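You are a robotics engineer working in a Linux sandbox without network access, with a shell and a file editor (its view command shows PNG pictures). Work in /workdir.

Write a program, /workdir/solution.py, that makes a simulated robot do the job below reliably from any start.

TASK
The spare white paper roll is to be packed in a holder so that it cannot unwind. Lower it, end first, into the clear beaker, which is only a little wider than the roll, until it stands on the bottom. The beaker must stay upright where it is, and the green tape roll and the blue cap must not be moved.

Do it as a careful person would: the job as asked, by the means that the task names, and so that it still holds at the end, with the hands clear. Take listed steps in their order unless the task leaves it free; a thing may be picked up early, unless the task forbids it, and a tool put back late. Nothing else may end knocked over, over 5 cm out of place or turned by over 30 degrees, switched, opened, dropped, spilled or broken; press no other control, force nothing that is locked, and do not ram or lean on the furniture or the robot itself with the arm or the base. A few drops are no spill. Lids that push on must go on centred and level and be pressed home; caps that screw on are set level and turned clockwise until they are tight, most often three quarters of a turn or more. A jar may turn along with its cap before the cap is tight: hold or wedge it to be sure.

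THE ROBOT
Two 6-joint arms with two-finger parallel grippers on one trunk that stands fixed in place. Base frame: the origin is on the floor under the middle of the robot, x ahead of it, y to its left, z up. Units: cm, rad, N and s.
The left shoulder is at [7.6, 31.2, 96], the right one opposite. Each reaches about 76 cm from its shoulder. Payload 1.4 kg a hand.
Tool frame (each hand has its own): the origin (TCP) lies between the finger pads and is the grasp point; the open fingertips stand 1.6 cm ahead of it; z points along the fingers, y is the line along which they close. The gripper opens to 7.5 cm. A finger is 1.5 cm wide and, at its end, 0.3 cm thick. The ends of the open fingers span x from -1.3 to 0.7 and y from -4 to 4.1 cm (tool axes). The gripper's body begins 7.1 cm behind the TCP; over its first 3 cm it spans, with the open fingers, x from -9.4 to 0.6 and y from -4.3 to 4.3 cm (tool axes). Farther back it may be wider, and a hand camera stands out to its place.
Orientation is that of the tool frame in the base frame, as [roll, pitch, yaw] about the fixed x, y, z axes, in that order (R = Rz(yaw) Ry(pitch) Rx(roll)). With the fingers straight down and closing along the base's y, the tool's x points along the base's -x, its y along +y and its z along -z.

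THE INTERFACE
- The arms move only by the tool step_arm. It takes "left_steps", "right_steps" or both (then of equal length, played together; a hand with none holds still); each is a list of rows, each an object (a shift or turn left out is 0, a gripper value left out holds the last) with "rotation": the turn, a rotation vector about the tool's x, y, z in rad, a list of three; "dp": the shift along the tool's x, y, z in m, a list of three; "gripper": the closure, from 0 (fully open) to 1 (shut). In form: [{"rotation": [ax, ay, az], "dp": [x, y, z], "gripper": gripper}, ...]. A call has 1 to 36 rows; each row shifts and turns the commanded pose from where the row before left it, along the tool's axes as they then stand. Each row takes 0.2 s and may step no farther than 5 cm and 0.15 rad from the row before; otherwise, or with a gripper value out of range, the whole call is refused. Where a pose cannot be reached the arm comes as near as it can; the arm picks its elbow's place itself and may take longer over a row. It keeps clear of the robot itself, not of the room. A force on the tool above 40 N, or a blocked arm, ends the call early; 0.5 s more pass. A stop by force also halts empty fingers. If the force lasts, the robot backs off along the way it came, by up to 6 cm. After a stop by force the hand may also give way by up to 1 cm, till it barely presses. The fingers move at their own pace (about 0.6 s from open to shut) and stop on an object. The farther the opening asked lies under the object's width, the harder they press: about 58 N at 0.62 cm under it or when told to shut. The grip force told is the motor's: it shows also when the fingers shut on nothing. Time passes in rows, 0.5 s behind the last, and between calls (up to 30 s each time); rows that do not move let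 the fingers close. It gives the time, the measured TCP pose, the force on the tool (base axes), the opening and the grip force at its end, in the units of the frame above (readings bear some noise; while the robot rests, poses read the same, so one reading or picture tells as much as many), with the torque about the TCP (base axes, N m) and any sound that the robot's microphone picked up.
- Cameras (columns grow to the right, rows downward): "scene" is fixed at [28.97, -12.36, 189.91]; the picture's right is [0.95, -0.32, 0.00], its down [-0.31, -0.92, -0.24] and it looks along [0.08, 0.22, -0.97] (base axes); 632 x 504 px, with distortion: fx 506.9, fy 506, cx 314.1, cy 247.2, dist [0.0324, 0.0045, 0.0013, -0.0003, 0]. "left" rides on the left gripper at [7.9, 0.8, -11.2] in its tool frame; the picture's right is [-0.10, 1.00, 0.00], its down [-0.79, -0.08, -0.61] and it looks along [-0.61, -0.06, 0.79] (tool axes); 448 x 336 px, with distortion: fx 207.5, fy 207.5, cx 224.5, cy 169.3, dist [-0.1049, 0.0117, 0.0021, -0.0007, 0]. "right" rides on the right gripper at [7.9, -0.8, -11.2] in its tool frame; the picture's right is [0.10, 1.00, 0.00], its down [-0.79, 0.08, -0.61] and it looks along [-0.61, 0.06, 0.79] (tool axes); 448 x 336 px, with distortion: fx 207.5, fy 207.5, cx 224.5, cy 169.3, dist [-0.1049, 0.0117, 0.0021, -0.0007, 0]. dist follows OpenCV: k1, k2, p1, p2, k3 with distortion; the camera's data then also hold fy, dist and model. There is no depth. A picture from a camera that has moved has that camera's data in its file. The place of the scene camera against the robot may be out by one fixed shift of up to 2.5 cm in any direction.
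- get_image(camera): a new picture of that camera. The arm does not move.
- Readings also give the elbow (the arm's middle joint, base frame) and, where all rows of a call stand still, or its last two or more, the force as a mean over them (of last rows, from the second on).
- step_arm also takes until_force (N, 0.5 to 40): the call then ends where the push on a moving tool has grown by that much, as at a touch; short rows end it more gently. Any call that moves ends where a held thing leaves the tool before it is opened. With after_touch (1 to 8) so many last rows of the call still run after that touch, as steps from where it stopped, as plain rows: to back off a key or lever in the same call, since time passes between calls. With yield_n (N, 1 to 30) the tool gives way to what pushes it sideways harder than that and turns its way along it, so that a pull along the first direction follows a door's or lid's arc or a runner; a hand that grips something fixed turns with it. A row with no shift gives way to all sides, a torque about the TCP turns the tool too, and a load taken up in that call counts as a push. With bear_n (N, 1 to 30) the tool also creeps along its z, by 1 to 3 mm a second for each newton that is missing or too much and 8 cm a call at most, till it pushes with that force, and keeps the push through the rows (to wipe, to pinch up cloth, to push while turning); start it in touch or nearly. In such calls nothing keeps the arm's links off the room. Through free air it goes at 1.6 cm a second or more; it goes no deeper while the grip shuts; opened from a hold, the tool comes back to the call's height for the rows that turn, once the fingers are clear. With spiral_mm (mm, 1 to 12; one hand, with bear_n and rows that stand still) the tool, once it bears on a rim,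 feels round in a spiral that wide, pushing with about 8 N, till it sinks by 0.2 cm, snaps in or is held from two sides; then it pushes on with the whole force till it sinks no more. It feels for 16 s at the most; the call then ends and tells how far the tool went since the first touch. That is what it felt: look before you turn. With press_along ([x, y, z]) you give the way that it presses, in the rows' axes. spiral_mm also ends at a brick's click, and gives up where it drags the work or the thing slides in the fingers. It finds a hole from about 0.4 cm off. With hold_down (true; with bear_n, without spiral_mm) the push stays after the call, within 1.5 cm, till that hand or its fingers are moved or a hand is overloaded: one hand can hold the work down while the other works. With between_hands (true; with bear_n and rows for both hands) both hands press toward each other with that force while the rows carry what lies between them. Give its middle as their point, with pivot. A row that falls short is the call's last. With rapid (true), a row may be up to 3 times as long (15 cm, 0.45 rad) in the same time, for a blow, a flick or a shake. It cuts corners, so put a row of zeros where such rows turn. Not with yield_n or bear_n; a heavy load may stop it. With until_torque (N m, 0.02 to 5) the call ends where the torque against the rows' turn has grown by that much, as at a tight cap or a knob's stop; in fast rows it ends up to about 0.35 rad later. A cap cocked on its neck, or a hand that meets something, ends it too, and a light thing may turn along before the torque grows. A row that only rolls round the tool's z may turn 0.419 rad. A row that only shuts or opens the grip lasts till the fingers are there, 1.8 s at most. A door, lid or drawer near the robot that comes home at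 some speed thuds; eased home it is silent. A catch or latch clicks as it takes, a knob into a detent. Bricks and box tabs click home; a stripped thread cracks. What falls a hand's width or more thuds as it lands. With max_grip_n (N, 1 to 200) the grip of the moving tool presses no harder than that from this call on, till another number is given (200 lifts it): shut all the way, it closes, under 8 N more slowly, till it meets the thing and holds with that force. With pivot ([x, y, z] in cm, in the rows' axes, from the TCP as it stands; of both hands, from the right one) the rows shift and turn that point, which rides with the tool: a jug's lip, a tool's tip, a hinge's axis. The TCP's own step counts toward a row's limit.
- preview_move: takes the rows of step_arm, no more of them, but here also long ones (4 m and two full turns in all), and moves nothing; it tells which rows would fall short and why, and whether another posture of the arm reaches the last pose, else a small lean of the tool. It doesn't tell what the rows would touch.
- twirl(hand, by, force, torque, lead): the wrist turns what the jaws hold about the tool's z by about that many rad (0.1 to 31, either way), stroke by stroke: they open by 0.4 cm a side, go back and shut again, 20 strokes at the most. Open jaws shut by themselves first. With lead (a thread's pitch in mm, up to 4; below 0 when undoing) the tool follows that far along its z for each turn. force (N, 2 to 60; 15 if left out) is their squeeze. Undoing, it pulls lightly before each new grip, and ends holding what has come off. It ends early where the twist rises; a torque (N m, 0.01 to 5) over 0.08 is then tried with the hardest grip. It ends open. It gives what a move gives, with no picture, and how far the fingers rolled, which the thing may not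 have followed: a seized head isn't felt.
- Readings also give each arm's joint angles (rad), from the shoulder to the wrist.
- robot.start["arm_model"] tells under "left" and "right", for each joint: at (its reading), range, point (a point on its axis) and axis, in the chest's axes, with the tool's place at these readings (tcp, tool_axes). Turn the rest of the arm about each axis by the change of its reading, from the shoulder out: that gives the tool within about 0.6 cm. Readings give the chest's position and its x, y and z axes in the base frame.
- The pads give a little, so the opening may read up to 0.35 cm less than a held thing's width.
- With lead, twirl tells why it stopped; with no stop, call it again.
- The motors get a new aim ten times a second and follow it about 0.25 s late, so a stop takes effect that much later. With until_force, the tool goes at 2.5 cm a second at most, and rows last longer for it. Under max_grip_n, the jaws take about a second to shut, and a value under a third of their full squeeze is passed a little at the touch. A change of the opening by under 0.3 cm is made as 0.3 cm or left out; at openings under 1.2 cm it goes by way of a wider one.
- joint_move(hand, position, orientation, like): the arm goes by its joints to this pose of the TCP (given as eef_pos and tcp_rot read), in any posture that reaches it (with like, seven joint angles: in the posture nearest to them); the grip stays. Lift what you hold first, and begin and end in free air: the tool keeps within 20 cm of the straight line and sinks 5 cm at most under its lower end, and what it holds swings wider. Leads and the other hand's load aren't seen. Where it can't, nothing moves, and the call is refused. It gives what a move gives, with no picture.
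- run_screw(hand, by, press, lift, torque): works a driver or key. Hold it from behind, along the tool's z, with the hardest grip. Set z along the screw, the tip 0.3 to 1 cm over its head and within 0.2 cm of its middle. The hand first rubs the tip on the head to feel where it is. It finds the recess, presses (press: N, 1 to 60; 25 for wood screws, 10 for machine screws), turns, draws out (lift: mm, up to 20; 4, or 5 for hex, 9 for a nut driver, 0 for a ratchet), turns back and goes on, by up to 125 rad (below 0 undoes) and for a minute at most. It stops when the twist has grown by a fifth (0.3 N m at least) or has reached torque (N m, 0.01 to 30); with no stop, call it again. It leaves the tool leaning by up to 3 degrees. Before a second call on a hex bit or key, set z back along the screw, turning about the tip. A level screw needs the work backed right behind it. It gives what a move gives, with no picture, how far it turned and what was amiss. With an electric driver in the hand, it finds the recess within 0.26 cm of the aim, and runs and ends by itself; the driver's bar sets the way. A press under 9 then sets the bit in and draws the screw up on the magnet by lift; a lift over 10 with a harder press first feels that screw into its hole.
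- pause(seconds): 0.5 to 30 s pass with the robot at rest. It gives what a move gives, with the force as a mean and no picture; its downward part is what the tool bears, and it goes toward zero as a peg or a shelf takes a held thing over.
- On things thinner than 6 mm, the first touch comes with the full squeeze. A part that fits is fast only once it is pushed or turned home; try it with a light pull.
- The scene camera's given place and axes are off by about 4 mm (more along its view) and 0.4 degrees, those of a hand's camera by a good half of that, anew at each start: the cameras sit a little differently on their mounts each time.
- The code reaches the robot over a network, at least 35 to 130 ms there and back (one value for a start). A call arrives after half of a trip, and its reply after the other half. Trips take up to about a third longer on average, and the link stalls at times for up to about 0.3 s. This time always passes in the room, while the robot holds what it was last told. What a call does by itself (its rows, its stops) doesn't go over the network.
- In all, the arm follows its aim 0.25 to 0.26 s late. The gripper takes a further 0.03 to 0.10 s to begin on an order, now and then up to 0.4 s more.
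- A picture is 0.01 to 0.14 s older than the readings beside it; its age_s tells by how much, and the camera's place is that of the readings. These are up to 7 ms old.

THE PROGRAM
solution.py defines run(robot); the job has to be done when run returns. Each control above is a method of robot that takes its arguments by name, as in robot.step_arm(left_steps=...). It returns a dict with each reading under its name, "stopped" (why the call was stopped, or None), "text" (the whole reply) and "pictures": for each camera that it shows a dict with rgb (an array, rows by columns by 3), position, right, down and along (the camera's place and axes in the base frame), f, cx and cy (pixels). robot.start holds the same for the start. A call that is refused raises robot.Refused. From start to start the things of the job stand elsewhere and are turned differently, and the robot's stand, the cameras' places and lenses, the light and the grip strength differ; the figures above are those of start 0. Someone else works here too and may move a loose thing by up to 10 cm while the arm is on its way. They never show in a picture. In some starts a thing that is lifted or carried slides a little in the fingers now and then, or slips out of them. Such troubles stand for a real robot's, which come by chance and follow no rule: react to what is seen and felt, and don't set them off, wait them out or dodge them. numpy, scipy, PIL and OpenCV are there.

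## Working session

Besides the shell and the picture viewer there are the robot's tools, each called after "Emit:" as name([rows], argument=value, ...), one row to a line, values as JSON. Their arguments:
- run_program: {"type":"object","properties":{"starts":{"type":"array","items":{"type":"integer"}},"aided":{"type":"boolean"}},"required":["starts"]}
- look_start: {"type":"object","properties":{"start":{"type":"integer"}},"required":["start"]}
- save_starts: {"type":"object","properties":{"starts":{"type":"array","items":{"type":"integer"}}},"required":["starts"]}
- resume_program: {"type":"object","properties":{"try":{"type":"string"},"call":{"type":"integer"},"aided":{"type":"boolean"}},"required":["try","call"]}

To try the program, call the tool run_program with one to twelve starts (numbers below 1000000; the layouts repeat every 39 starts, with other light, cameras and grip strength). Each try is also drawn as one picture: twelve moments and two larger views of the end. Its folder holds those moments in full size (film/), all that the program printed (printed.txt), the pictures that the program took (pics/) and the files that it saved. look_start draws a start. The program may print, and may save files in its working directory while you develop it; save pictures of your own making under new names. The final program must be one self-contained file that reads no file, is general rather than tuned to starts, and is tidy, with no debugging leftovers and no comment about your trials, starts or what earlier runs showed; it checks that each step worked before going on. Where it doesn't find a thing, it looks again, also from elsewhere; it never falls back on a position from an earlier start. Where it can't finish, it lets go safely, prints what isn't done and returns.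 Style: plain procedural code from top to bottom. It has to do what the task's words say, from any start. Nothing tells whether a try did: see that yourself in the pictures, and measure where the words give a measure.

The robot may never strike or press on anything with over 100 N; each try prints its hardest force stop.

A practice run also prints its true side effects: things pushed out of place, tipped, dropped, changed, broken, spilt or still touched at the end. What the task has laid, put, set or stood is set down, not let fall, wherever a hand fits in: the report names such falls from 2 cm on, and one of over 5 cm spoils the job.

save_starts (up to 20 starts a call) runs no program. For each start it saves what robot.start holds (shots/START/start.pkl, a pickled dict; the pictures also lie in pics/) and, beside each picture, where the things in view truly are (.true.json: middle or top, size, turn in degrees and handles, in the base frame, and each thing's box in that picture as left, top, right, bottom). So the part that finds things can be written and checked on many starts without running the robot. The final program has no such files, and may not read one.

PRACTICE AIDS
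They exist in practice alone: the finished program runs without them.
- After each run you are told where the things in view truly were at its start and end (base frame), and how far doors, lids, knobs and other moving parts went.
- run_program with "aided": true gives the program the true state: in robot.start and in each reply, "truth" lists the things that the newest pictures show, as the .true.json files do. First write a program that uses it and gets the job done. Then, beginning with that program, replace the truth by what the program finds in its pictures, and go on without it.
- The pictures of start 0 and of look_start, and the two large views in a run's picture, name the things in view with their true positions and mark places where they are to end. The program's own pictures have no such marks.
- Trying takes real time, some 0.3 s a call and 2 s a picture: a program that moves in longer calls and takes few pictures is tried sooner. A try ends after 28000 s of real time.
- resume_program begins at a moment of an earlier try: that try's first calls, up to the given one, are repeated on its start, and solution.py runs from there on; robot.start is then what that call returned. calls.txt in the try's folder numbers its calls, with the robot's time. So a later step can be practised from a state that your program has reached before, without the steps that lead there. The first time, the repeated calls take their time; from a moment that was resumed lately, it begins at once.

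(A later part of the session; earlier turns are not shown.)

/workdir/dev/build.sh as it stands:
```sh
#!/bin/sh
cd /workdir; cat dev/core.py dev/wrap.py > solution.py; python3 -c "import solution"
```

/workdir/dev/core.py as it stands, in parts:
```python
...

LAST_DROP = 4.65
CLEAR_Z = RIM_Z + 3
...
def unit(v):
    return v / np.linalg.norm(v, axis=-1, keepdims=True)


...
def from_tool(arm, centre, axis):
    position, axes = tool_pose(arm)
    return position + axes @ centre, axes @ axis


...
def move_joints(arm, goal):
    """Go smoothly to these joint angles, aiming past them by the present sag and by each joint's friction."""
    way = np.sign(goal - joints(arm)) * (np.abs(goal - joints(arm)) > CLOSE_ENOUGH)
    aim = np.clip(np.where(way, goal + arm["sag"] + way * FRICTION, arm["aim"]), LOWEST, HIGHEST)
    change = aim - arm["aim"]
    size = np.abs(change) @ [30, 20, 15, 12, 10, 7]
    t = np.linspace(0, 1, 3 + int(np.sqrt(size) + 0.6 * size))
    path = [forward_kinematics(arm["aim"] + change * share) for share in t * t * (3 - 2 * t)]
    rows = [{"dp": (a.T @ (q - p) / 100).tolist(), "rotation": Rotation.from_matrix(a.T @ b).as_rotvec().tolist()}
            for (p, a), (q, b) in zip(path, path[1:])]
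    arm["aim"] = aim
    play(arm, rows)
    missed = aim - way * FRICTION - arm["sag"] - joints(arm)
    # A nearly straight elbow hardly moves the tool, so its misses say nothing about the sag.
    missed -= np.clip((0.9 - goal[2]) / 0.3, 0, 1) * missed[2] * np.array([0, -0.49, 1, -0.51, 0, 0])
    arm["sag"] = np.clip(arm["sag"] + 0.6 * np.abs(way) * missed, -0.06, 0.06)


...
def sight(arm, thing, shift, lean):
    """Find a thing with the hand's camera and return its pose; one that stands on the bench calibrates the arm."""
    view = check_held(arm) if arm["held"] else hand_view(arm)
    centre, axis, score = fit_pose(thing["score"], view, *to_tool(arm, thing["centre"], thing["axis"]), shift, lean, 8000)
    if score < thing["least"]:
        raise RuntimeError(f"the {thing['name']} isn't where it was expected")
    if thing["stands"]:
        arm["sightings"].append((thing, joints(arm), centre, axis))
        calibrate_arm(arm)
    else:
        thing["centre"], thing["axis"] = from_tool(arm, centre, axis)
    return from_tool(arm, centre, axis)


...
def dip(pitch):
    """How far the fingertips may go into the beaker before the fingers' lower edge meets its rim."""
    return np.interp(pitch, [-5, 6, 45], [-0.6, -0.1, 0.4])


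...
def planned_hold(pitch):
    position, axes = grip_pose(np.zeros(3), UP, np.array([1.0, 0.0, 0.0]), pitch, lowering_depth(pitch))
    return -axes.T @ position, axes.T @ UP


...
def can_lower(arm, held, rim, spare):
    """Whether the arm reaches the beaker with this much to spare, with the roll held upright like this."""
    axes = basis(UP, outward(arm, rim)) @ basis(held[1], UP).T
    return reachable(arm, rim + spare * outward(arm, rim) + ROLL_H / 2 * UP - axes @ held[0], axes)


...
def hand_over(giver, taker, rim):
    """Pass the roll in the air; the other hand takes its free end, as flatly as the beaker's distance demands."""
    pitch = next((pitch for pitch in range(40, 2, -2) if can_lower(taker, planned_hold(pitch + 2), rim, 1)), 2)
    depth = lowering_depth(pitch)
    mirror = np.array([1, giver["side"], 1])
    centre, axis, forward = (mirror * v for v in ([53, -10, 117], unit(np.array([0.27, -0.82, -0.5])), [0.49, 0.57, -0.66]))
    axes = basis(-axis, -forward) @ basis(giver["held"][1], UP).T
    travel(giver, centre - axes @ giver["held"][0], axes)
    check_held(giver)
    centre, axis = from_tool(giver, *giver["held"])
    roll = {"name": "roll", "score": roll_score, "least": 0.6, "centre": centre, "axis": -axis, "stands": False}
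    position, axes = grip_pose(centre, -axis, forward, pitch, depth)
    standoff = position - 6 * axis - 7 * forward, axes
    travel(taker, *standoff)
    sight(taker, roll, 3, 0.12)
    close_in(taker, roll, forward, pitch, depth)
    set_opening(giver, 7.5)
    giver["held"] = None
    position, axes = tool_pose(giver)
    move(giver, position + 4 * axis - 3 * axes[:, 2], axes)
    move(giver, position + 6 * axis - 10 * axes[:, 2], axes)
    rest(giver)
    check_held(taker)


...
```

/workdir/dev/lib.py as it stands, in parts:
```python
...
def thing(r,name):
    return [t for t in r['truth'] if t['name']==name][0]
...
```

Emit:
run_program(starts=[1,5,12,4], aided=true)

```text
start 1: the program ran to its end; ended at 43 s after 17 calls; force stops 0; side effects: none; picture: runs/013_start1/film.png
truly, at the start (base frame, cm): paper roll middle [68.6, 13.3, 92.8], turned 155.0 degrees; lab beaker middle [69.1, -7.9, 94.7], turned -24.0 degrees; insulating tape middle [74.9, 22.5, 90.9], turned -165.0 degrees; cap middle [73.5, 31.5, 91.3], turned -90.0 degrees; blue crate middle [60.5, -53.5, 95.2], turned -90.0 degrees
truly, at the end (base frame, cm): paper roll middle [68.6, 13.3, 92.8], turned 155.0 degrees; lab beaker middle [69.1, -7.9, 94.7], turned -24.0 degrees; insulating tape middle [74.9, 22.5, 90.9], turned -165.0 degrees; cap middle [73.5, 31.5, 91.3], turned -90.0 degrees; blue crate middle [60.5, -53.5, 95.2], turned -90.0 degrees

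start 5: the program ran to its end; ended at 232 s after 95 calls; force stops 0; side effects: none; picture: runs/013_start5/film.png
truly, at the start (base frame, cm): paper roll middle [56.8, 10.0, 92.8], turned 115.0 degrees; lab beaker middle [63.0, -2.4, 94.7], turned -171.0 degrees; insulating tape middle [80.8, 14.9, 90.9], turned -134.0 degrees; cap middle [63.0, 24.3, 91.3], turned -90.0 degrees; blue crate middle [60.5, -43.5, 95.2], turned -90.0 degrees
truly, at the end (base frame, cm): paper roll middle [63.2, -2.4, 93.2], turned 67.0 degrees; lab beaker middle [63.1, -2.3, 94.7], turned -173.0 degrees; insulating tape middle [80.8, 14.9, 90.9], turned -134.0 degrees; cap middle [63.0, 24.3, 91.3], turned -90.0 degrees; blue crate middle [60.5, -43.5, 95.2], turned -90.0 degrees
  plan ((array([ 0.93, -0.36,  0.  ]), 50, 2.5), False)
  RELEASE roll-rim [-0.   -0.18 -1.37] tilts 179 0 fall 4.9 meant [ 0.17 -0.   -1.4 ]

start 12: the program ran to its end; ended at 238 s after 97 calls; force stops 0; side effects: none; picture: runs/013_start12/film.png
truly, at the start (base frame, cm): paper roll middle [61.0, 14.4, 92.8], turned -151.0 degrees; lab beaker middle [78.0, -4.1, 94.7], turned -27.0 degrees; insulating tape middle [78.5, 9.8, 90.9], turned -14.0 degrees; cap middle [73.0, 21.5, 91.3], turned -90.0 degrees; blue crate middle [60.5, -63.5, 95.2], turned -90.0 degrees
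truly, at the end (base frame, cm): paper roll middle [78.1, -4.5, 93.2], turned -26.0 degrees; lab beaker middle [78.0, -4.2, 94.7], turned -27.0 degrees; insulating tape middle [78.5, 9.8, 90.9], turned -14.0 degrees; cap middle [73.0, 21.5, 91.3], turned -90.0 degrees; blue crate middle [60.5, -63.5, 95.2], turned -90.0 degrees
  plan ((array([ 0.96, -0.29,  0.  ]), 50, 2.5), False)
  RELEASE roll-rim [-0.08 -0.11 -1.37] tilts 179 0 fall 4.9 meant [-0.04  0.05 -1.31]

start 4: the program ran to its end; ended at 127 s after 58 calls; force stops 0; side effects: none; picture: runs/013_start4/film.png
truly, at the start (base frame, cm): paper roll middle [57.1, 34.0, 92.8], turned 52.0 degrees; lab beaker middle [54.9, 16.1, 94.7], turned 179.0 degrees; insulating tape middle [73.6, 26.3, 90.9], turned -96.0 degrees; cap middle [58.0, 45.0, 91.3], turned -90.0 degrees; blue crate middle [55.5, -48.5, 95.2], turned -90.0 degrees
truly, at the end (base frame, cm): paper roll middle [55.0, 16.2, 93.2], turned 27.0 degrees; lab beaker middle [54.9, 16.1, 94.7], turned 179.0 degrees; insulating tape middle [73.6, 26.3, 90.9], turned -96.0 degrees; cap middle [58.0, 45.0, 91.3], turned -90.0 degrees; blue crate middle [55.5, -48.5, 95.2], turned -90.0 degrees
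  plan ((array([1.  , 0.08, 0.  ]), 42, np.float64(1.6115384615384678)), True)
  RELEASE roll-rim [-0.1   0.1  -2.37] tilts 1 0 fall 4.0 meant [-0.   -0.01 -2.13]
```

```bash
cd /workdir; cat runs/013_start1/out.txt | cut -c1-200; cat runs/013_start12/out.txt | cut -c1-200; tail -32 runs/013_start4/out.txt | cut -c1-200
```

```text
  camera [  8.09   0.69 -11.1 ]
  camera [  7.8   -0.6  -10.99]
  scan#1 roll_score [67.54 13.34 92.85] [-0. -0.  1.] s=3.16 err [-1.06  0.04  0.02]
  scan#2 beaker_score [68.08 -7.9  99.5 ] [0. 0. 1.] s=1.68 err [-1.2   0.08 -0.  ]
== survey 21.6
  fit#3 left roll s=2.70 at [68.83 13.24 92.83] moved [ 1.29 -0.1  -0.02] daxis [-0.01  0.   -0.  ] err [ 0.23 -0.06 -0.  ]
     errors [-0.01 -0.06 -0.04  0.49 -0.    0.05] [-1.02  0.01  0.09] thing [67.57 13.34 92.85]
Traceback (most recent call last):
  File "solution.py", line 733, in run
    try: _run(_Spy(robot))
         ~~~~^^^^^^^^^^^^^
  File "solution.py", line 640, in run
    survey(arm, roll)
    ~~~~~~^^^^^^^^^^^
  File "solution.py", line 695, in g
    r = f(*a, **k)
  File "solution.py", line 483, in survey
    travel(arm, *viewing_pose(arm, thing["centre"], spin))
    ~~~~~~^^^^^^^^^^^^^^^^^^^^^^^^^^^^^^^^^^^^^^^^^^^^^^^^
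  File "solution.py", line 338, in travel
    move_joints(arm, middle)
    ~~~~~~~~~~~^^^^^^^^^^^^^
  File "solution.py", line 322, in move_joints
    play(arm, rows)
    ~~~~^^^^^^^^^^^
  File "solution.py", line 304, in play
    arm["reply"] = arm["robot"].step_arm(**{arm["name"] + "_steps": rows[first:first + 36]})
                   ~~~~~~~~~~~~~~~~~~~~~^^^^^^^^^^^^^^^^^^^^^^^^^^^^^^^^^^^^^^^^^^^^^^^^^^^^
  File "solution.py", line 674, in g
    r = f(**k)
Refused: row 6 steps farther than a row can; nothing moved
  camera [  8.08   0.8  -11.2 ]
  camera [  7.96  -0.87 -11.34]
  scan#1 roll_score [59.99 13.81 92.85] [0. 0. 1.] s=3.15 err [-1.01 -0.59  0.02]
  scan#2 beaker_score [77.14 -4.62 99.5 ] [-0. -0.  1.] s=1.86 err [-1.04 -0.43 -0.  ]
== survey 22.3
  fit#3 left roll s=2.41 at [61.67 14.39 93.4 ] moved [1.68 0.58 0.55] daxis [-0.03 -0.03 -0.  ] err [ 0.67 -0.01  0.57]
     errors [-0.   -0.01  0.07  1.12 -1.17 -1.56] [-0.78  0.05  0.07] thing [60.01 13.81 92.85]
  fit#4 left roll s=2.81 at [59.95 13.71 92.89] moved [-0.07 -0.1   0.04] daxis [-0.01 -0.   -0.  ] err [-1.05 -0.69  0.06]
     errors [ 0.    0.03  0.04  1.21 -1.29 -1.62] [-0.73  0.14  0.16] thing [60.01 13.8  92.85]
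  plan ((array([ 0.96, -0.29,  0.  ]), 50, 2.5), False)
== survey 59.6
  fit#5 right beak s=2.29 at [ 78.36  -3.58 100.88] moved [1.22 1.04 1.38] daxis [-0.04 -0.03 -0.  ] err [0.18 0.61 1.38]
     errors [-0.03  0.06  0.23  2.06 -0.54 -0.83] [-0.68 -0.41  0.01] thing [77.16 -4.59 99.5 ]
  fit#6 right beak s=2.73 at [76.81 -4.91 99.53] moved [-0.35 -0.32  0.03] daxis [-0.01 -0.02 -0.  ] err [-1.36 -0.72  0.03]
     errors [-0.04  0.05  0.02  2.68  0.19 -1.53] [-0.41 -0.45  0.15] thing [77.15 -4.59 99.5 ]
== pick 95.7
== close_in 104.1
  settle [56.75 14.78 99.78] [0.17] first [-0.13 -0.05 -0.11] last [-0.13 -0.05 -0.11] F [-5.3  2.6 -2.8] q3 1.10 pitch 50.0
  fit#7 left roll s=2.60 at [59.85 13.84 92.98] moved [-0.16  0.04  0.13] daxis [-0. -0. -0.] err [-1.15 -0.56  0.15]
     errors [ 0.01  0.07  0.03  1.2  -1.35 -1.63] [-0.68  0.16  0.13] thing [60.01 13.8  92.85]
  settle [59.62 13.92 98.28] [0.23] first [-0.04 -0.06  0.22] last [-0.04 -0.06  0.22] F [-11.3   3.1  -4. ] q3 0.94 pitch 50.0
  fit#8 left roll s=2.53 at [59.93 13.9  92.89] moved [-0.08  0.1   0.04] daxis [ 0.  0. -0.] err [-1.07 -0.5   0.06]
     errors [-0.01  0.03  0.06  1.21 -0.88 -1.98] [-0.66 -0.    0.09] thing [60.01 13.81 92.85]
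  settle [59.62 13.93 94.78] [0.23, 0.13, 0.13, 0.15] first [-0.02 -0.02 -0.23] last [ 0.11 -0.08  0.06] F [ 6.8 -2.   1.4] q3 1.10 pitch 50.0
  fit#9 left roll s=1.75 at [59.99 13.87 93.  ] moved [-0.02  0.06  0.15] daxis [ 0.  0. -0.] err [-1.01 -0.53  0.17]
     errors [-0.01  0.14  0.03  1.1  -0.6  -2.13] [-0.72 -0.08  0.08] thing [60.01 13.82 92.85]
  opening 6 6.01
  opening 0 5.35
  fit#10 left roll s=1.61 at [59.98 13.74 92.91] moved [-0.02 -0.01  0.06] daxis [-0.01  0.01 -0.  ] err [-1.02 -0.66 -0.02]
  held left [ 1.03 -0.02  1.59] pitch 50.2 depth 2.55 w 5.35 t 119.9
  fit#11 left roll s=1.46 at [ 58.9   14.14 105.24] moved [-0.01 -0.02  0.02] daxis [ 0.01 -0.    0.  ] err [-1.   -0.56  0.11]
  held left [ 1.02 -0.02  1.56] pitch 49.6 depth 2.57 w 5.35 t 122.8
== hand_over 122.8
  fit#12 left roll s=1.99 at [ 52.93  -9.85 117.02] moved [ 0.    0.01 -0.03] daxis [ 0.  0. -0.] err [-1.17 -0.65  0.19]
  held left [ 1.04 -0.01  1.56] pitch 49.8 depth 2.56 w 5.35 t 131.6
  fit#13 right roll s=1.05 at [ 53.49  -9.22 115.77] moved [ 0.57  0.64 -1.25] daxis [-0.05 -0.03  0.03] err [-0.61  0.08 -1.06]
== close_in 141.7
  settle [ 52.63 -16.73 115.91] [0.16] first [-0.16 -0.    0.02] last [-0.16 -0.    0.02] F [ 0.9 -1.9 -0.7] q3 0.98 pitch 42.6
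  fit#14 right roll s=1.68 at [ 53.37  -9.41 116.11] moved [-0.13 -0.19  0.35] daxis [ 0.01 -0.    0.01] err [-0.73 -0.11 -0.72]
  settle [ 53.68 -13.93 115.  ] [0.26] first [ 0.07 -0.02  0.25] last [ 0.07 -0.02  0.25] F [-1.6 -1.2 -0.2] q3 0.98 pitch 42.6
  fit#15 right roll s=1.89 at [ 53.36  -9.45 116.27] moved [-0.01 -0.04  0.16] daxis [-0.03 -0.01  0.  ] err [-0.74 -0.15 -0.56]
  settle [ 53.15 -12.28 116.09] [0.39, 0.16, 0.19, 0.16, 0.13] first [ 0.17 -0.1  -0.33] last [-0.01  0.01  0.13] F [-0.8  0.5 -1. ] q3 0.93 pitch 43.4
  fit#16 right roll s=1.64 at [ 53.21  -9.52 116.35] moved [-0.14 -0.07  0.08] daxis [ 0.04  0.02 -0.02] err [-0.89 -0.22 -0.48]
  opening 6 6.01
  opening 0 5.38
  fit#17 right roll s=1.66 at [ 53.4   -9.55 116.33] moved [ 0.07 -0.02 -0.1 ] daxis [ 0.01  0.01 -0.01] err [-0.8  -0.25 -0.5 ]
  held right [2.38 0.   1.47] pitch -1.5 depth 1.02 w 5.38 t 160.8
  opening 7.5 7.45
  fit#18 right roll s=1.87 at [ 53.36  -9.59 116.35] moved [-0.04 -0.04  0.02] daxis [ 0.03  0.02 -0.02] err [-0.84 -0.19 -0.18]
  held right [ 2.37 -0.01  1.41] pitch -3.9 depth 1.02 w 5.38 t 186.0
== lower_in 186.0
  settle [ 75.68  -5.12 105.92] [0.14] first [ 0.02 -0.01 -0.13] last [ 0.02 -0.01 -0.13] F [-9.5 -2.9 -0.3] q3 0.76 pitch -3.9
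  fit#19 right roll s=1.24 at [ 77.2   -4.61 103.54] moved [ 0.04 -0.03  0.03] daxis [-0.04 -0.   -0.  ] err [-0.8  -0.31  0.31]
  held right [ 2.34 -0.04  1.45] pitch -1.4 depth 1.06 w 5.36 t 201.5
  fit#20 right beak s=0.65 at [77.55 -4.43 99.85] moved [0.4  0.16 0.35] daxis [ 0. -0. -0.] err [-0.63 -0.24  0.35]
     errors [-0.06  0.45  0.62  1.22  0.81 -1.77] [-0.67 -0.67  0.36] thing [77.16 -4.58 99.5 ]
  settle [ 75.74  -5.08 105.26] [0.22, 0.38, 0.25] first [-0.03  0.15 -0.15] last [-0.04  0.06  0.24] F [-12.3  -5.5   0.5] q3 0.64 pitch -1.4
  settle [ 75.74  -5.08 104.66] [0.67, 0.08] first [ 0.02  0.05 -0.67] last [0.04 0.05 0.05] F [-6.8 -3.1  0. ] q3 0.68 pitch -1.4
  settle [ 75.74  -5.08 103.96] [0.77, 0.63, 0.48, 0.23] first [-0.01  0.01 -0.77] last [0.01 0.02 0.23] F [-1.1 -0.8 -0.1] q3 0.71 pitch -1.4
  settle [ 75.74  -5.08 103.16] [0.14] first [-0.02  0.08 -0.11] last [-0.02  0.08 -0.11] F [ 5.8  1.8 -0.9] q3 0.74 pitch -1.4
  settle [ 75.74  -5.08 102.42] [0.06] first [ 0.01 -0.04  0.04] last [ 0.01 -0.04  0.04] F [10.8  4.8  0. ] q3 0.76 pitch -1.4
  settle [ 75.74  -5.08 101.68] [0.38] first [ 0.   -0.04  0.38] last [ 0.   -0.04  0.38] F [0.8 0.5 1. ] q3 0.78 pitch -1.4
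  settle [ 75.74  -5.08 100.95] [0.66, 0.44] first [-0.03  0.05  0.66] last [-0.06  0.04  0.43] F [-3.2 -1.2  0.5] q3 0.81 pitch -1.4
  settle [ 75.74  -5.08 100.45] [0.08] first [-0.04  0.05  0.06] last [-0.04  0.05  0.06] F [2.2 1.1 1.5] q3 0.81 pitch -1.4
  RELEASE roll-rim [-0.08 -0.11 -1.37] tilts 179 0 fall 4.9 meant [-0.04  0.05 -1.31]
  opening 5.95 5.96
  opening 4.5 4.47
  opening 7.5 7.46
  fit#7 left roll s=2.43 at [56.07 35.03 92.78] moved [ 0.02 -0.01 -0.07] daxis [-0.01 -0.01 -0.  ] err [-1.03  1.03 -0.05]
     errors [ 0.05  0.31  0.02  2.41 -0.38  0.16] [-0.38  1.08  0.46] thing [56.05 35.01 92.85]
  settle [55.43 34.96 98.18] [0.32] first [-0.14  0.05 -0.29] last [-0.14  0.05 -0.29] F [-4.3 -0.5 -1.1] q3 1.67 pitch 42.0
  fit#8 left roll s=2.03 at [56.17 34.85 92.91] moved [ 0.12 -0.17  0.06] daxis [ 0.   -0.01 -0.  ] err [-0.93  0.85  0.08]
     errors [ 0.09  0.46  0.23  1.94 -1.2   0.62] [-0.5   1.33  0.57] thing [56.09 34.97 92.85]
  settle [55.47 34.92 95.57] [0.09] first [ 0.05 -0.06  0.04] last [ 0.05 -0.06  0.04] F [0.  0.9 3.5] q3 1.72 pitch 42.0
  fit#9 left roll s=1.76 at [56.05 35.07 92.79] moved [-0.04  0.09 -0.06] daxis [ 0.01  0.01 -0.  ] err [-1.05  1.07 -0.04]
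     errors [ 0.07  0.35  0.17  2.09 -0.78  0.41] [-0.47  1.2   0.5 ] thing [56.07 35.   92.85]
  opening 6 6.01
  opening 0 5.38
  fit#10 left roll s=1.44 at [56.1  34.89 92.89] moved [ 0.02 -0.    0.04] daxis [ 0.01 -0.   -0.  ] err [-1.    1.09 -0.04]
  held left [ 1.7  -0.01  2.25] pitch 41.4 depth 1.55 w 5.38 t 85.0
  fit#11 left roll s=1.75 at [ 55.24  34.71 104.48] moved [ 0.12 -0.01 -0.48] daxis [0. 0. 0.] err [-0.76  1.01  0.15]
  held left [ 2.07 -0.01  2.58] pitch 41.3 depth 1.06 w 5.35 t 87.9
== lower_in 87.9
  settle [ 53.13  17.25 106.91] [0.16] first [-0.12 -0.09 -0.05] last [-0.12 -0.09 -0.05] F [-4.1  2.1 -2.6] q3 1.34 pitch 41.3
  fit#12 left roll s=1.68 at [ 53.49  16.99 103.6 ] moved [-0.04  0.    0.  ] daxis [ 0.01 -0.01 -0.  ] err [-0.91  0.99  0.07]
  held left [ 2.1  -0.01  2.55] pitch 40.6 depth 1.06 w 5.35 t 97.3
  fit#13 left beak s=2.26 at [53.56 17.1  99.58] moved [-0.12  0.02  0.08] daxis [ 0. -0. -0.] err [-1.14  1.    0.08]
     errors [ 0.08  0.38  0.17  2.04 -0.74  0.39] [-0.48  1.19  0.49] thing [53.67 17.07 99.5 ]
  settle [ 53.12  17.25 106.2 ] [0.08] first [ 0.03 -0.07 -0.03] last [ 0.03 -0.07 -0.03] F [ 4.7 -1.5  1.4] q3 1.39 pitch 40.6
  settle [ 53.12  17.25 105.6 ] [0.11] first [ 0.06 -0.08  0.05] last [ 0.06 -0.08  0.05] F [ 8.8 -4.3  3.3] q3 1.43 pitch 40.6
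  settle [ 53.12  17.25 104.9 ] [0.04] first [-0.04  0.    0.01] last [-0.04  0.    0.01] F [ 4.2 -2.6  2. ] q3 1.46 pitch 40.6
  settle [ 53.12  17.25 104.1 ] [0.1] first [-0.09  0.02 -0.05] last [-0.09  0.02 -0.05] F [-0.2  0.  -1.8] q3 1.50 pitch 40.6
  settle [ 53.12  17.25 103.11] [0.24] first [-0.01 -0.    0.24] last [-0.01 -0.    0.24] F [ 2.4 -0.6  1.4] q3 1.53 pitch 40.6
  settle [ 53.12  17.25 102.11] [0.06] first [-0.04  0.04  0.  ] last [-0.04  0.04  0.  ] F [ 1.5 -0.5  3.4] q3 1.58 pitch 40.6
  settle [ 53.12  17.25 101.11] [0.15] first [ 0.06 -0.02  0.13] last [ 0.06 -0.02  0.13] F [ 0.  -0.8  1.9] q3 1.61 pitch 40.6
  settle [ 53.12  17.25 100.61] [0.01] first [ 0.   -0.01  0.01] last [ 0.   -0.01  0.01] F [ 0.5 -0.9  1.5] q3 1.62 pitch 40.6
  RELEASE roll-rim [-0.1   0.1  -2.37] tilts 1 0 fall 4.0 meant [-0.   -0.01 -2.13]
  opening 5.95 5.45
  opening 4.5 4.46
  opening 7.5 7.49
```

```bash
cd /workdir; python3 - <<'E'
s=open('dev/core.py').read()
s=s.replace("[30, 20, 15, 12, 10, 7]","[42, 36, 26, 18, 18, 18]")
s=s.replace("t = np.linspace(0, 1, 3 + int(np.sqrt(size) + 0.6 * size))","t = np.linspace(0, 1, 3 + int(max(np.sqrt(size), 0.6 * size)))")
s=s.replace("[-5, 6, 45], [-0.6, -0.1, 0.4]","[-5, 6, 40], [-0.55, -0.1, 0.25]")
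s=s.replace("LAST_DROP = 4.65","LAST_DROP = 4.6")
s=s.replace("""        thing["centre"], thing["axis"] = from_tool(arm, centre, axis)
    return from_tool(arm, centre, axis)
""","""        thing["centre"], axis = from_tool(arm, centre, axis)
        thing["axis"] = unit(2 * thing["axis"] + axis)
""")
s=s.replace("pitch = next((pitch for pitch in range(40, 2, -2) if can_lower(taker, planned_hold(pitch + 2), rim, 1)), 2)",
"pitch = next((pitch for pitch in range(40, 2, -2) if can_lower(taker, planned_hold(pitch), rim, min(pitch / 12 - 0.6, 1.5))), 2)")
open('dev/core.py','w').write(s)
E
sh dev/build.sh
```

```text
(no output)
```

Emit:
run_program(starts=[1,3,14,20,28,27,0,6,7,8,9,10], aided=true)

```text
start 1: the program ran to its end; ended at 550 s after 164 calls; force stops 0; side effects: none; picture: runs/014_start1/film.png
truly, at the start (base frame, cm): paper roll middle [68.6, 13.3, 92.8], turned 155.0 degrees; lab beaker middle [69.1, -7.9, 94.7], turned -24.0 degrees; insulating tape middle [74.9, 22.5, 90.9], turned -165.0 degrees; cap middle [73.5, 31.5, 91.3], turned -90.0 degrees; blue crate middle [60.5, -53.5, 95.2], turned -90.0 degrees
truly, at the end (base frame, cm): paper roll middle [69.4, -8.2, 93.2], turned 30.0 degrees; lab beaker middle [69.4, -8.2, 94.7], turned -24.0 degrees; insulating tape middle [74.9, 22.5, 90.9], turned -165.0 degrees; cap middle [73.5, 31.5, 91.3], turned -90.0 degrees; blue crate middle [60.5, -53.5, 95.2], turned -90.0 degrees
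  plan ((array([ 0.97, -0.26,  0.  ]), 41, 2.2), False)
TROUBLE the left hand doesn't get to its place
  plan ((array([ 0.96, -0.26,  0.  ]), 41, 2.2), False)
TROUBLE the left hand doesn't get to its place
  plan ((array([ 0.96, -0.26,  0.  ]), 41, 2.2), False)
  RELEASE roll-rim [-0.08 -0.02 -1.67] tilts 179 0 fall 4.6 meant [ 0.02  0.02 -1.56]

start 3: the program ran to its end; ended at 273 s after 100 calls; force stops 0; side effects: none; picture: runs/014_start3/film.png
truly, at the start (base frame, cm): paper roll middle [50.7, 15.8, 92.8], turned -145.0 degrees; lab beaker middle [69.4, 3.3, 94.7], turned 62.0 degrees; insulating tape middle [73.8, 31.9, 90.9], turned 117.0 degrees; cap middle [58.0, 31.8, 91.3], turned -90.0 degrees; blue crate middle [55.5, -48.5, 95.2], turned -90.0 degrees
truly, at the end (base frame, cm): paper roll middle [69.6, 3.2, 93.2], turned -26.0 degrees; lab beaker middle [69.4, 3.3, 94.7], turned 62.0 degrees; insulating tape middle [73.8, 31.9, 90.9], turned 117.0 degrees; cap middle [58.0, 31.8, 91.3], turned -90.0 degrees; blue crate middle [55.5, -48.5, 95.2], turned -90.0 degrees
  plan ((array([ 0.95, -0.3 ,  0.  ]), 50, 2.5), False)
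  RELEASE roll-rim [ 0.01 -0.28 -1.57] tilts 179 0 fall 4.7 meant [ 0.12 -0.05 -1.56]

start 14: the program ran to its end; ended at 264 s after 99 calls; force stops 0; side effects: none; picture: runs/014_start14/film.png
truly, at the start (base frame, cm): paper roll middle [59.8, 20.6, 92.8], turned 103.0 degrees; lab beaker middle [80.3, -8.6, 94.7], turned -115.0 degrees; insulating tape middle [80.6, 25.4, 90.9], turned 169.0 degrees; cap middle [68.5, 21.5, 91.3], turned -90.0 degrees
truly, at the end (base frame, cm): paper roll middle [80.1, -8.8, 93.2], turned 83.0 degrees; lab beaker middle [80.3, -8.6, 94.7], turned -115.0 degrees; insulating tape middle [80.6, 25.4, 90.9], turned 169.0 degrees; cap middle [68.5, 21.5, 91.3], turned -90.0 degrees; blue crate middle [60.5, -63.5, 95.2], turned -90.0 degrees
  plan ((array([ 0.98, -0.18,  0.  ]), 50, 2.5), False)
  RELEASE roll-rim [-0.12 -0.02 -1.47] tilts 178 0 fall 4.8 meant [ 0.05  0.03 -1.53]

start 20: the program ran to its end; ended at 249 s after 84 calls; force stops 0; side effects: roll is still touched; picture: runs/014_start20/film.png
truly, at the start (base frame, cm): paper roll middle [61.8, 8.4, 92.8], turned 8.0 degrees; lab beaker middle [79.8, -7.6, 94.7], turned 26.0 degrees; insulating tape middle [76.0, 13.9, 90.9], turned 164.0 degrees; cap middle [68.0, 27.7, 91.3], turned -90.0 degrees
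truly, at the end (base frame, cm): paper roll middle [78.1, -8.1, 102.7], turned 166.0 degrees; lab beaker middle [79.8, -7.6, 94.7], turned 26.0 degrees; insulating tape middle [76.0, 13.9, 90.9], turned 164.0 degrees; cap middle [68.0, 27.7, 91.3], turned -90.0 degrees
  plan ((array([ 0.93, -0.37,  0.  ]), 50, 2.5), False)
TROUBLE the right hand doesn't get to its place

start 28: the program ran to its end; ended at 271 s after 101 calls; force stops 0; side effects: none; picture: runs/014_start28/film.png
truly, at the start (base frame, cm): paper roll middle [59.3, 30.2, 92.8], turned 102.0 degrees; lab beaker middle [77.3, -0.2, 94.7], turned -118.0 degrees; insulating tape middle [80.6, 35.1, 90.9], turned 146.0 degrees; cap middle [68.0, 29.4, 91.3], turned -90.0 degrees; blue crate middle [65.5, -48.5, 95.2], turned -90.0 degrees
truly, at the end (base frame, cm): paper roll middle [77.2, -0.3, 93.2], turned 101.0 degrees; lab beaker middle [77.3, -0.2, 94.7], turned -118.0 degrees; insulating tape middle [80.6, 35.1, 90.9], turned 146.0 degrees; cap middle [68.0, 29.4, 91.3], turned -90.0 degrees; blue crate middle [65.5, -48.5, 95.2], turned -90.0 degrees
  plan ((array([1., 0., 0.]), 50, 2.5), False)
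  RELEASE roll-rim [-0.11 -0.02 -1.67] tilts 179 0 fall 4.6 meant [-0.04  0.1  -1.59]

start 27: the program ran to its end; ended at 260 s after 96 calls; force stops 0; side effects: none; picture: runs/014_start27/film.png
truly, at the start (base frame, cm): paper roll middle [55.1, 11.8, 92.8], turned 44.0 degrees; lab beaker middle [61.5, 1.7, 94.7], turned -97.0 degrees; insulating tape middle [65.4, 13.7, 90.9], turned -68.0 degrees; cap middle [58.0, 24.5, 91.3], turned -90.0 degrees; blue crate middle [55.5, -48.5, 95.2], turned -90.0 degrees
truly, at the end (base frame, cm): paper roll middle [61.7, 1.1, 93.2], turned 34.0 degrees; lab beaker middle [61.5, 1.2, 94.7], turned -108.0 degrees; insulating tape middle [65.4, 13.7, 90.9], turned -68.0 degrees; cap middle [58.0, 24.5, 91.3], turned -90.0 degrees; blue crate middle [55.5, -48.5, 95.2], turned -90.0 degrees
  plan ((array([ 0.93, -0.36,  0.  ]), 38, np.float64(1.429411764705888)), True)
   !! stopped stopped in row 8 (left hand): the held thing left the tool; the commanded pose is now the measured one
TROUBLE the left arm was stopped: stopped in row 8 (left hand): the held thing left the tool; the commanded pose is now the measured one
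  plan ((array([ 0.93, -0.36,  0.  ]), 38, np.float64(1.429411764705888)), True)
  RELEASE roll-rim [-0.08  0.1  -2.37] tilts 0 0 fall 3.9 meant [ 0.02  0.05 -2.26]

start 0: the program ran to its end; ended at 141 s after 63 calls; force stops 0; side effects: none; picture: runs/014_start0/film.png
truly, at the start (base frame, cm): paper roll middle [59.7, 26.0, 92.8], turned -17.0 degrees; lab beaker middle [51.4, 14.1, 94.7], turned -42.0 degrees; insulating tape middle [65.8, 38.9, 90.9], turned 159.0 degrees; cap middle [58.0, 40.0, 91.3], turned -90.0 degrees; blue crate middle [55.5, -53.5, 95.2], turned -90.0 degrees
truly, at the end (base frame, cm): paper roll middle [51.5, 14.1, 93.2], turned -31.0 degrees; lab beaker middle [51.4, 14.1, 94.7], turned -42.0 degrees; insulating tape middle [65.8, 38.9, 90.9], turned 159.0 degrees; cap middle [58.0, 40.0, 91.3], turned -90.0 degrees; blue crate middle [55.5, -53.5, 95.2], turned -90.0 degrees
  plan ((array([ 1.  , -0.06,  0.  ]), 42, np.float64(1.4500000000000055)), True)
  RELEASE roll-rim [-0.15  0.13 -1.57] tilts 1 0 fall 4.7 meant [-0.03  0.04 -1.56]

start 6: the program ran to its end; ended at 244 s after 86 calls; force stops 0; side effects: none; picture: runs/014_start6/film.png
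truly, at the start (base frame, cm): paper roll middle [57.4, 24.4, 92.8], turned 58.0 degrees; lab beaker middle [66.2, -2.9, 94.7], turned -34.0 degrees; insulating tape middle [74.9, 21.8, 90.9], turned 27.0 degrees; cap middle [67.0, 36.5, 91.3], turned -90.0 degrees; blue crate middle [55.5, -48.5, 95.2], turned -90.0 degrees
truly, at the end (base frame, cm): paper roll middle [66.5, -3.0, 93.2], turned 139.0 degrees; lab beaker middle [66.1, -2.9, 94.7], turned -34.0 degrees; insulating tape middle [74.9, 21.8, 90.9], turned 27.0 degrees; cap middle [67.0, 36.5, 91.3], turned -90.0 degrees; blue crate middle [55.5, -48.5, 95.2], turned -90.0 degrees
  plan ((array([ 0.99, -0.12,  0.  ]), 50, 2.5), False)
  RELEASE roll-rim [-0.27 -0.09 -1.47] tilts 178 0 fall 4.8 meant [ 0.02  0.1  -1.38]

start 7: the program ran to its end; ended at 372 s after 129 calls; force stops 0; side effects: none; picture: runs/014_start7/film.png
truly, at the start (base frame, cm): paper roll middle [69.5, 15.9, 92.8], turned -2.0 degrees; lab beaker middle [58.2, -3.0, 94.7], turned 10.0 degrees; insulating tape middle [74.2, 2.6, 90.9], turned 149.0 degrees; cap middle [63.0, 15.6, 91.3], turned -90.0 degrees; blue crate middle [60.5, -53.5, 95.2], turned -90.0 degrees
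truly, at the end (base frame, cm): paper roll middle [58.2, -3.3, 93.2], turned -168.0 degrees; lab beaker middle [58.1, -3.1, 94.7], turned 8.0 degrees; insulating tape middle [74.2, 2.6, 90.9], turned 149.0 degrees; cap middle [63.0, 15.6, 91.3], turned -90.0 degrees; blue crate middle [60.5, -53.5, 95.2], turned -90.0 degrees
  plan ((array([ 0.98, -0.22,  0.  ]), 38, np.float64(1.429411764705888)), True)
   !! stopped stopped in row 5 (left hand): the held thing left the tool; the commanded pose is now the measured one
TROUBLE the left arm was stopped: stopped in row 5 (left hand): the held thing left the tool; the commanded pose is now the measured one
  plan ((array([ 0.97, -0.23,  0.  ]), 37, 1.7), False)
  RELEASE roll-rim [ 0.   -0.33 -1.67] tilts 174 1 fall 4.7 meant [ 0.28  0.1  -1.86]

start 8: the program ran to its end; ended at 151 s after 59 calls; force stops 0; side effects: none; picture: runs/014_start8/film.png
truly, at the start (base frame, cm): paper roll middle [51.6, 33.7, 92.8], turned 116.0 degrees; lab beaker middle [49.3, 2.9, 94.7], turned -116.0 degrees; insulating tape middle [58.2, 22.9, 90.9], turned -95.0 degrees; cap middle [51.0, 41.5, 91.3], turned -90.0 degrees; blue crate middle [55.5, -43.5, 95.2], turned -90.0 degrees
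truly, at the end (base frame, cm): paper roll middle [49.6, 2.5, 93.2], turned 77.0 degrees; lab beaker middle [49.7, 2.5, 94.7], turned -123.0 degrees; insulating tape middle [58.2, 22.9, 90.9], turned -95.0 degrees; cap middle [51.0, 41.5, 91.3], turned -90.0 degrees; blue crate middle [55.5, -43.5, 95.2], turned -90.0 degrees
   !! reach ['right hand out of reach, approached as far as the arm can: row 3 (row 3: joint 4 at its end (1 is at the shoulder); short by 0.7 cm and 
  plan ((array([1.  , 0.09, 0.  ]), 42, np.float64(1.4500000000000055)), True)
  RELEASE roll-rim [-0.01 -0.02 -1.87] tilts 3 0 fall 4.4 meant [ 0.01 -0.04 -1.7 ]

start 9: the program ran to its end; ended at 267 s after 97 calls; force stops 0; side effects: none; picture: runs/014_start9/film.png
truly, at the start (base frame, cm): paper roll middle [60.8, 15.7, 92.8], turned 52.0 degrees; lab beaker middle [64.7, 1.8, 94.7], turned 55.0 degrees; insulating tape middle [79.7, 28.8, 90.9], turned -172.0 degrees; cap middle [63.0, 26.3, 91.3], turned -90.0 degrees; blue crate middle [60.6, -43.5, 95.2], turned -90.0 degrees
truly, at the end (base frame, cm): paper roll middle [65.2, 2.4, 93.2], turned 153.0 degrees; lab beaker middle [65.0, 2.0, 94.7], turned 60.0 degrees; insulating tape middle [79.7, 28.8, 90.9], turned -172.0 degrees; cap middle [63.0, 26.3, 91.3], turned -90.0 degrees; blue crate middle [60.6, -43.5, 95.2], turned -90.0 degrees
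  plan ((array([ 0.97, -0.26,  0.  ]), 50, 2.5), False)
  RELEASE roll-rim [ 0.09  0.04 -1.87] tilts 177 0 fall 4.5 meant [ 0.03 -0.05 -1.7 ]

start 10: the program ran to its end; ended at 139 s after 56 calls; force stops 0; side effects: roll is still touched; beaker is still touched; picture: runs/014_start10/film.png
truly, at the start (base frame, cm): paper roll middle [52.8, 24.9, 92.8], turned 8.0 degrees; lab beaker middle [49.4, -4.3, 94.7], turned 154.0 degrees; insulating tape middle [71.2, 15.8, 90.9], turned 158.0 degrees; cap middle [58.0, 33.2, 91.3], turned -90.0 degrees; blue crate middle [55.5, -48.5, 95.2], turned -90.0 degrees
truly, at the end (base frame, cm): paper roll middle [49.5, -4.1, 98.5], turned -25.0 degrees; lab beaker middle [49.4, -4.2, 94.8], turned 153.0 degrees; insulating tape middle [71.2, 15.8, 90.9], turned 158.0 degrees; cap middle [58.0, 33.2, 91.3], turned -90.0 degrees; blue crate middle [55.5, -48.5, 95.2], turned -90.0 degrees
  plan ((array([ 0.99, -0.11,  0.  ]), 42, np.float64(1.4500000000000055)), True)
TROUBLE the left hand doesn't get to its place
```

```bash
cd /workdir; grep -B6 TROUBLE runs/014_start1/out.txt | cut -c1-190; echo; sed -n '/== lower_in/,$p' runs/014_start20/out.txt | cut -c1-190; grep -E "errors|held r" runs/014_start20/out.txt | tail -8; echo;  sed -n '/== lower_in/,$p' runs/014_start10/out.txt | cut -c1-190; for s in 1 27 8 9 7 0 3 6; do echo $s; tail -n 6 runs/014_start$s/out.txt | cut -c1-170; done
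```

```text
     errors [ 0.04  0.16  0.05  2.62 -0.64 -3.4 ] [-0.41  0.35  0.27] thing [68.1  -7.93 99.5 ]
== pick 113.1
== close_in 124.3
  settle [64.06 14.27 99.67] [0.12] first [0.03 0.03 0.11] last [0.03 0.03 0.11] F [-10.7   2.2  -3.7] q3 0.78 pitch 41.0
  fit#7 left roll s=2.19 at [67.49 13.35 93.11] moved [-0.09  0.03  0.26] daxis [-0.02  0.   -0.  ] err [-1.11  0.05  0.28]
     errors [ 0.02  0.22 -0.03  0.02 -0.86  1.32] [-1.29  0.37  0.25] thing [67.58 13.32 92.85]
TROUBLE the left hand doesn't get to its place
--
     errors [ 0.03  0.27  0.22  2.36 -0.28 -3.55] [-0.46  0.26  0.45] thing [68.09 -7.93 99.5 ]
== pick 247.8
== close_in 259.1
  settle [64.04 14.25 99.66] [0.14] first [-0.04  0.02  0.13] last [-0.04  0.02  0.13] F [-15.7   4.1  -4.4] q3 0.78 pitch 41.0
  fit#15 left roll s=2.35 at [67.48 13.28 92.89] moved [-0.08 -0.01  0.04] daxis [-0.01  0.01 -0.  ] err [-1.12 -0.02  0.06]
     errors [ 0.03  0.29  0.05 -0.02 -1.    1.41] [-1.28  0.46  0.39] thing [67.55 13.29 92.85]
TROUBLE the left hand doesn't get to its place

== lower_in 219.5
TROUBLE the right hand doesn't get to its place
  opening 7.5 7.48
     errors [ 0.04  0.02  0.03  0.08 -1.25 -2.77] [0.75 0.39 0.14] thing [62.93  8.09 92.85]
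     errors [ 0.01 -0.66 -1.04 -1.07  0.16 -0.25] [-1.66 -0.08  0.99] thing [80.69 -7.76 99.5 ]
     errors [ 0.06 -0.03 -0.48 -2.11 -1.6  -0.18] [-1.15  0.4   0.73] thing [80.67 -7.79 99.5 ]
     errors [ 0.05  0.08  0.04 -0.02 -1.55 -2.85] [0.81 0.52 0.12] thing [62.93  8.08 92.85]
     errors [ 0.06 -0.19  0.72 -0.25 -2.02 -2.5 ] [1.06 0.59 0.25] thing [62.92  8.07 92.85]
     errors [ 0.07 -0.03  0.87 -0.67 -2.37 -2.29] [0.98 0.75 0.32] thing [62.92  8.06 92.85]
  held right [2.22 0.03 1.58] pitch 1.7 depth 1.18 w 5.37 t 189.5
  held right [2.22 0.02 1.52] pitch -0.2 depth 1.18 w 5.37 t 219.5

== lower_in 110.0
  settle [ 47.79  -4.02 106.26] [0.17] first [-0.05  0.13 -0.1 ] last [-0.05  0.13 -0.1 ] F [-7.5  6.3 -6.1] q3 1.07 pitch 41.8
  fit#12 left roll s=1.61 at [ 48.25  -4.33 103.55] moved [ 0.   -0.03  0.  ] daxis [ 0. -0. -0.] err [-0.75 -0.03  0.12]
  held left [ 1.48 -0.02  2.26] pitch 41.5 depth 1.72 w 5.41 t 123.0
  fit#13 left beak s=2.00 at [48.33 -4.23 99.61] moved [0.03 0.22 0.11] daxis [ 0.    0.01 -0.  ] err [-0.89 -0.02  0.11]
     errors [-0.    0.74 -0.71  1.89 -0.36  3.15] [-0.66 -0.26  0.27] thing [48.32 -4.42 99.5 ]
  settle [ 47.78  -3.97 105.56] [0.27] first [-0.02  0.01 -0.27] last [-0.02  0.01 -0.27] F [-2.2  2.  -3.4] q3 1.12 pitch 41.5
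  settle [ 47.78  -3.97 104.96] [0.12] first [-0.07 -0.09  0.04] last [-0.07 -0.09  0.04] F [ 4.9 -4.2  1.2] q3 1.14 pitch 41.5
  settle [ 47.78  -3.97 104.26] [0.09] first [-0.01  0.07  0.06] last [-0.01  0.07  0.06] F [ 4.6 -4.9  1.9] q3 1.20 pitch 41.5
  settle [ 47.78  -3.97 103.46] [0.08] first [ 0.04  0.04 -0.06] last [ 0.04  0.04 -0.06] F [ 4.2 -3.9  1.3] q3 1.24 pitch 41.5
  settle [ 47.78  -3.97 102.71] [0.11] first [0.03 0.04 0.09] last [0.03 0.04 0.09] F [ 5.7 -5.   1.7] q3 1.26 pitch 41.5
  settle [ 47.78  -3.97 101.97] [0.08] first [ 0.03  0.04 -0.06] last [ 0.03  0.04 -0.06] F [ 5.4 -3.8  1.2] q3 1.30 pitch 41.5
  settle [ 47.78  -3.97 101.22] [0.18] first [0.07 0.01 0.17] last [0.07 0.01 0.17] F [ 4.3 -4.4  1.4] q3 1.33 pitch 41.5
TROUBLE the left hand doesn't get to its place
1
  settle [ 67.24  -8.21 101.1 ] [0.04] first [ 0.    0.01 -0.04] last [ 0.    0.01 -0.04] F [8.  2.5 0.4] q3 1.00 pitch 26.7
  settle [ 67.24  -8.21 100.6 ] [0.17, 0.01] first [0.01 0.02 0.17] last [0.   0.01 0.  ] F [-5.  -1.5  0. ] q3 1.03 pitch 26.7
  RELEASE roll-rim [-0.08 -0.02 -1.67] tilts 179 0 fall 4.6 meant [ 0.02  0.02 -1.56]
  opening 5.95 5.98
  opening 4.5 4.48
  opening 7.5 7.46
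27
  settle [ 59.05   1.57 101.15] [0.5, 0.08] first [0.06 0.11 0.48] last [0.01 0.05 0.06] F [-0.4 -0.6 -1.6] q3 1.14 pitch 32.9
  settle [ 59.05   1.57 100.65] [0.05] first [ 0.    0.04 -0.03] last [ 0.    0.04 -0.03] F [ 5.1 -2.2 -0.5] q3 1.18 pitch 32.9
  RELEASE roll-rim [-0.08  0.1  -2.37] tilts 0 0 fall 3.9 meant [ 0.02  0.05 -2.26]
  opening 5.95 5.76
  opening 4.5 4.48
  opening 7.5 7.48
8
  settle [ 49.3    2.92 101.25] [0.18] first [-0.02 -0.03 -0.18] last [-0.02 -0.03 -0.18] F [ 4.8 -4.2  0.4] q3 1.50 pitch 43.7
  settle [ 49.3    2.92 100.75] [0.07] first [ 0.   -0.05  0.05] last [ 0.   -0.05  0.05] F [ 4.2 -2.6 -0.2] q3 1.51 pitch 43.7
  RELEASE roll-rim [-0.01 -0.02 -1.87] tilts 3 0 fall 4.4 meant [ 0.01 -0.04 -1.7 ]
  opening 5.95 5.98
  opening 4.5 4.48
  opening 7.5 7.49
9
  settle [ 62.91   2.55 101.09] [0.08] first [ 0.06  0.01 -0.06] last [ 0.06  0.01 -0.06] F [8.  4.1 0.9] q3 1.09 pitch 26.4
  settle [ 62.91   2.55 100.59] [0.05] first [ 0.02 -0.05 -0.  ] last [ 0.02 -0.05 -0.  ] F [7.2 4.2 0.4] q3 1.11 pitch 26.4
  RELEASE roll-rim [ 0.09  0.04 -1.87] tilts 177 0 fall 4.5 meant [ 0.03 -0.05 -1.7 ]
  opening 5.95 6.0
  opening 4.5 4.49
  opening 7.5 7.49
7
  settle [ 56.88  -3.52 101.17] [0.44] first [0.1  0.05 0.42] last [0.1  0.05 0.42] F [ 0.1 -0.5  0.3] q3 1.27 pitch 34.6
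  settle [ 56.88  -3.52 100.67] [0.49, 0.54, 0.57, 0.49, 0.4] first [0.25 0.13 0.4 ] last [0.23 0.09 0.31] F [0.8 0.7 0.9] q3 1.31 pitch 34.6
  RELEASE roll-rim [ 0.   -0.33 -1.67] tilts 174 1 fall 4.7 meant [ 0.28  0.1  -1.86]
  opening 5.95 5.93
  opening 4.5 4.52
  opening 7.5 7.49
0
  settle [ 50.2   14.22 101.21] [0.12] first [0.06 0.01 0.11] last [0.06 0.01 0.11] F [-1.4  0.8  0.8] q3 1.70 pitch 41.0
  settle [ 50.2   14.22 100.71] [0.07] first [-0.04  0.05  0.04] last [-0.04  0.05  0.04] F [-0.1  0.3  1.4] q3 1.72 pitch 41.0
  RELEASE roll-rim [-0.15  0.13 -1.57] tilts 1 0 fall 4.7 meant [-0.03  0.04 -1.56]
  opening 5.95 5.56
  opening 4.5 4.55
  opening 7.5 7.49
3
  settle [ 67.81   2.63 100.91] [0.13] first [ 0.07 -0.01 -0.11] last [ 0.07 -0.01 -0.11] F [-2.  -1.5 -0.8] q3 0.81 pitch 12.2
  settle [ 67.81   2.63 100.41] [0.28, 0.29, 0.27, 0.23, 0.17] first [0.12 0.   0.26] last [ 0.11 -0.04  0.13] F [-6.2 -3.3  0.6] q3 0.83 pitch 12.2
  RELEASE roll-rim [ 0.01 -0.28 -1.57] tilts 179 0 fall 4.7 meant [ 0.12 -0.05 -1.56]
  opening 5.95 5.89
  opening 4.5 4.48
  opening 7.5 7.49
6
  settle [ 65.24  -4.08 101.08] [0.22] first [-0.1   0.04 -0.2 ] last [-0.1   0.04 -0.2 ] F [7.4 4.1 0.1] q3 1.05 pitch 25.1
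  settle [ 65.24  -4.08 100.58] [0.15] first [0.01 0.09 0.12] last [0.01 0.09 0.12] F [7.5 3.9 0.2] q3 1.07 pitch 25.1
  RELEASE roll-rim [-0.27 -0.09 -1.47] tilts 178 0 fall 4.8 meant [ 0.02  0.1  -1.38]
  opening 5.95 5.58
  opening 4.5 4.54
  opening 7.5 7.5
```

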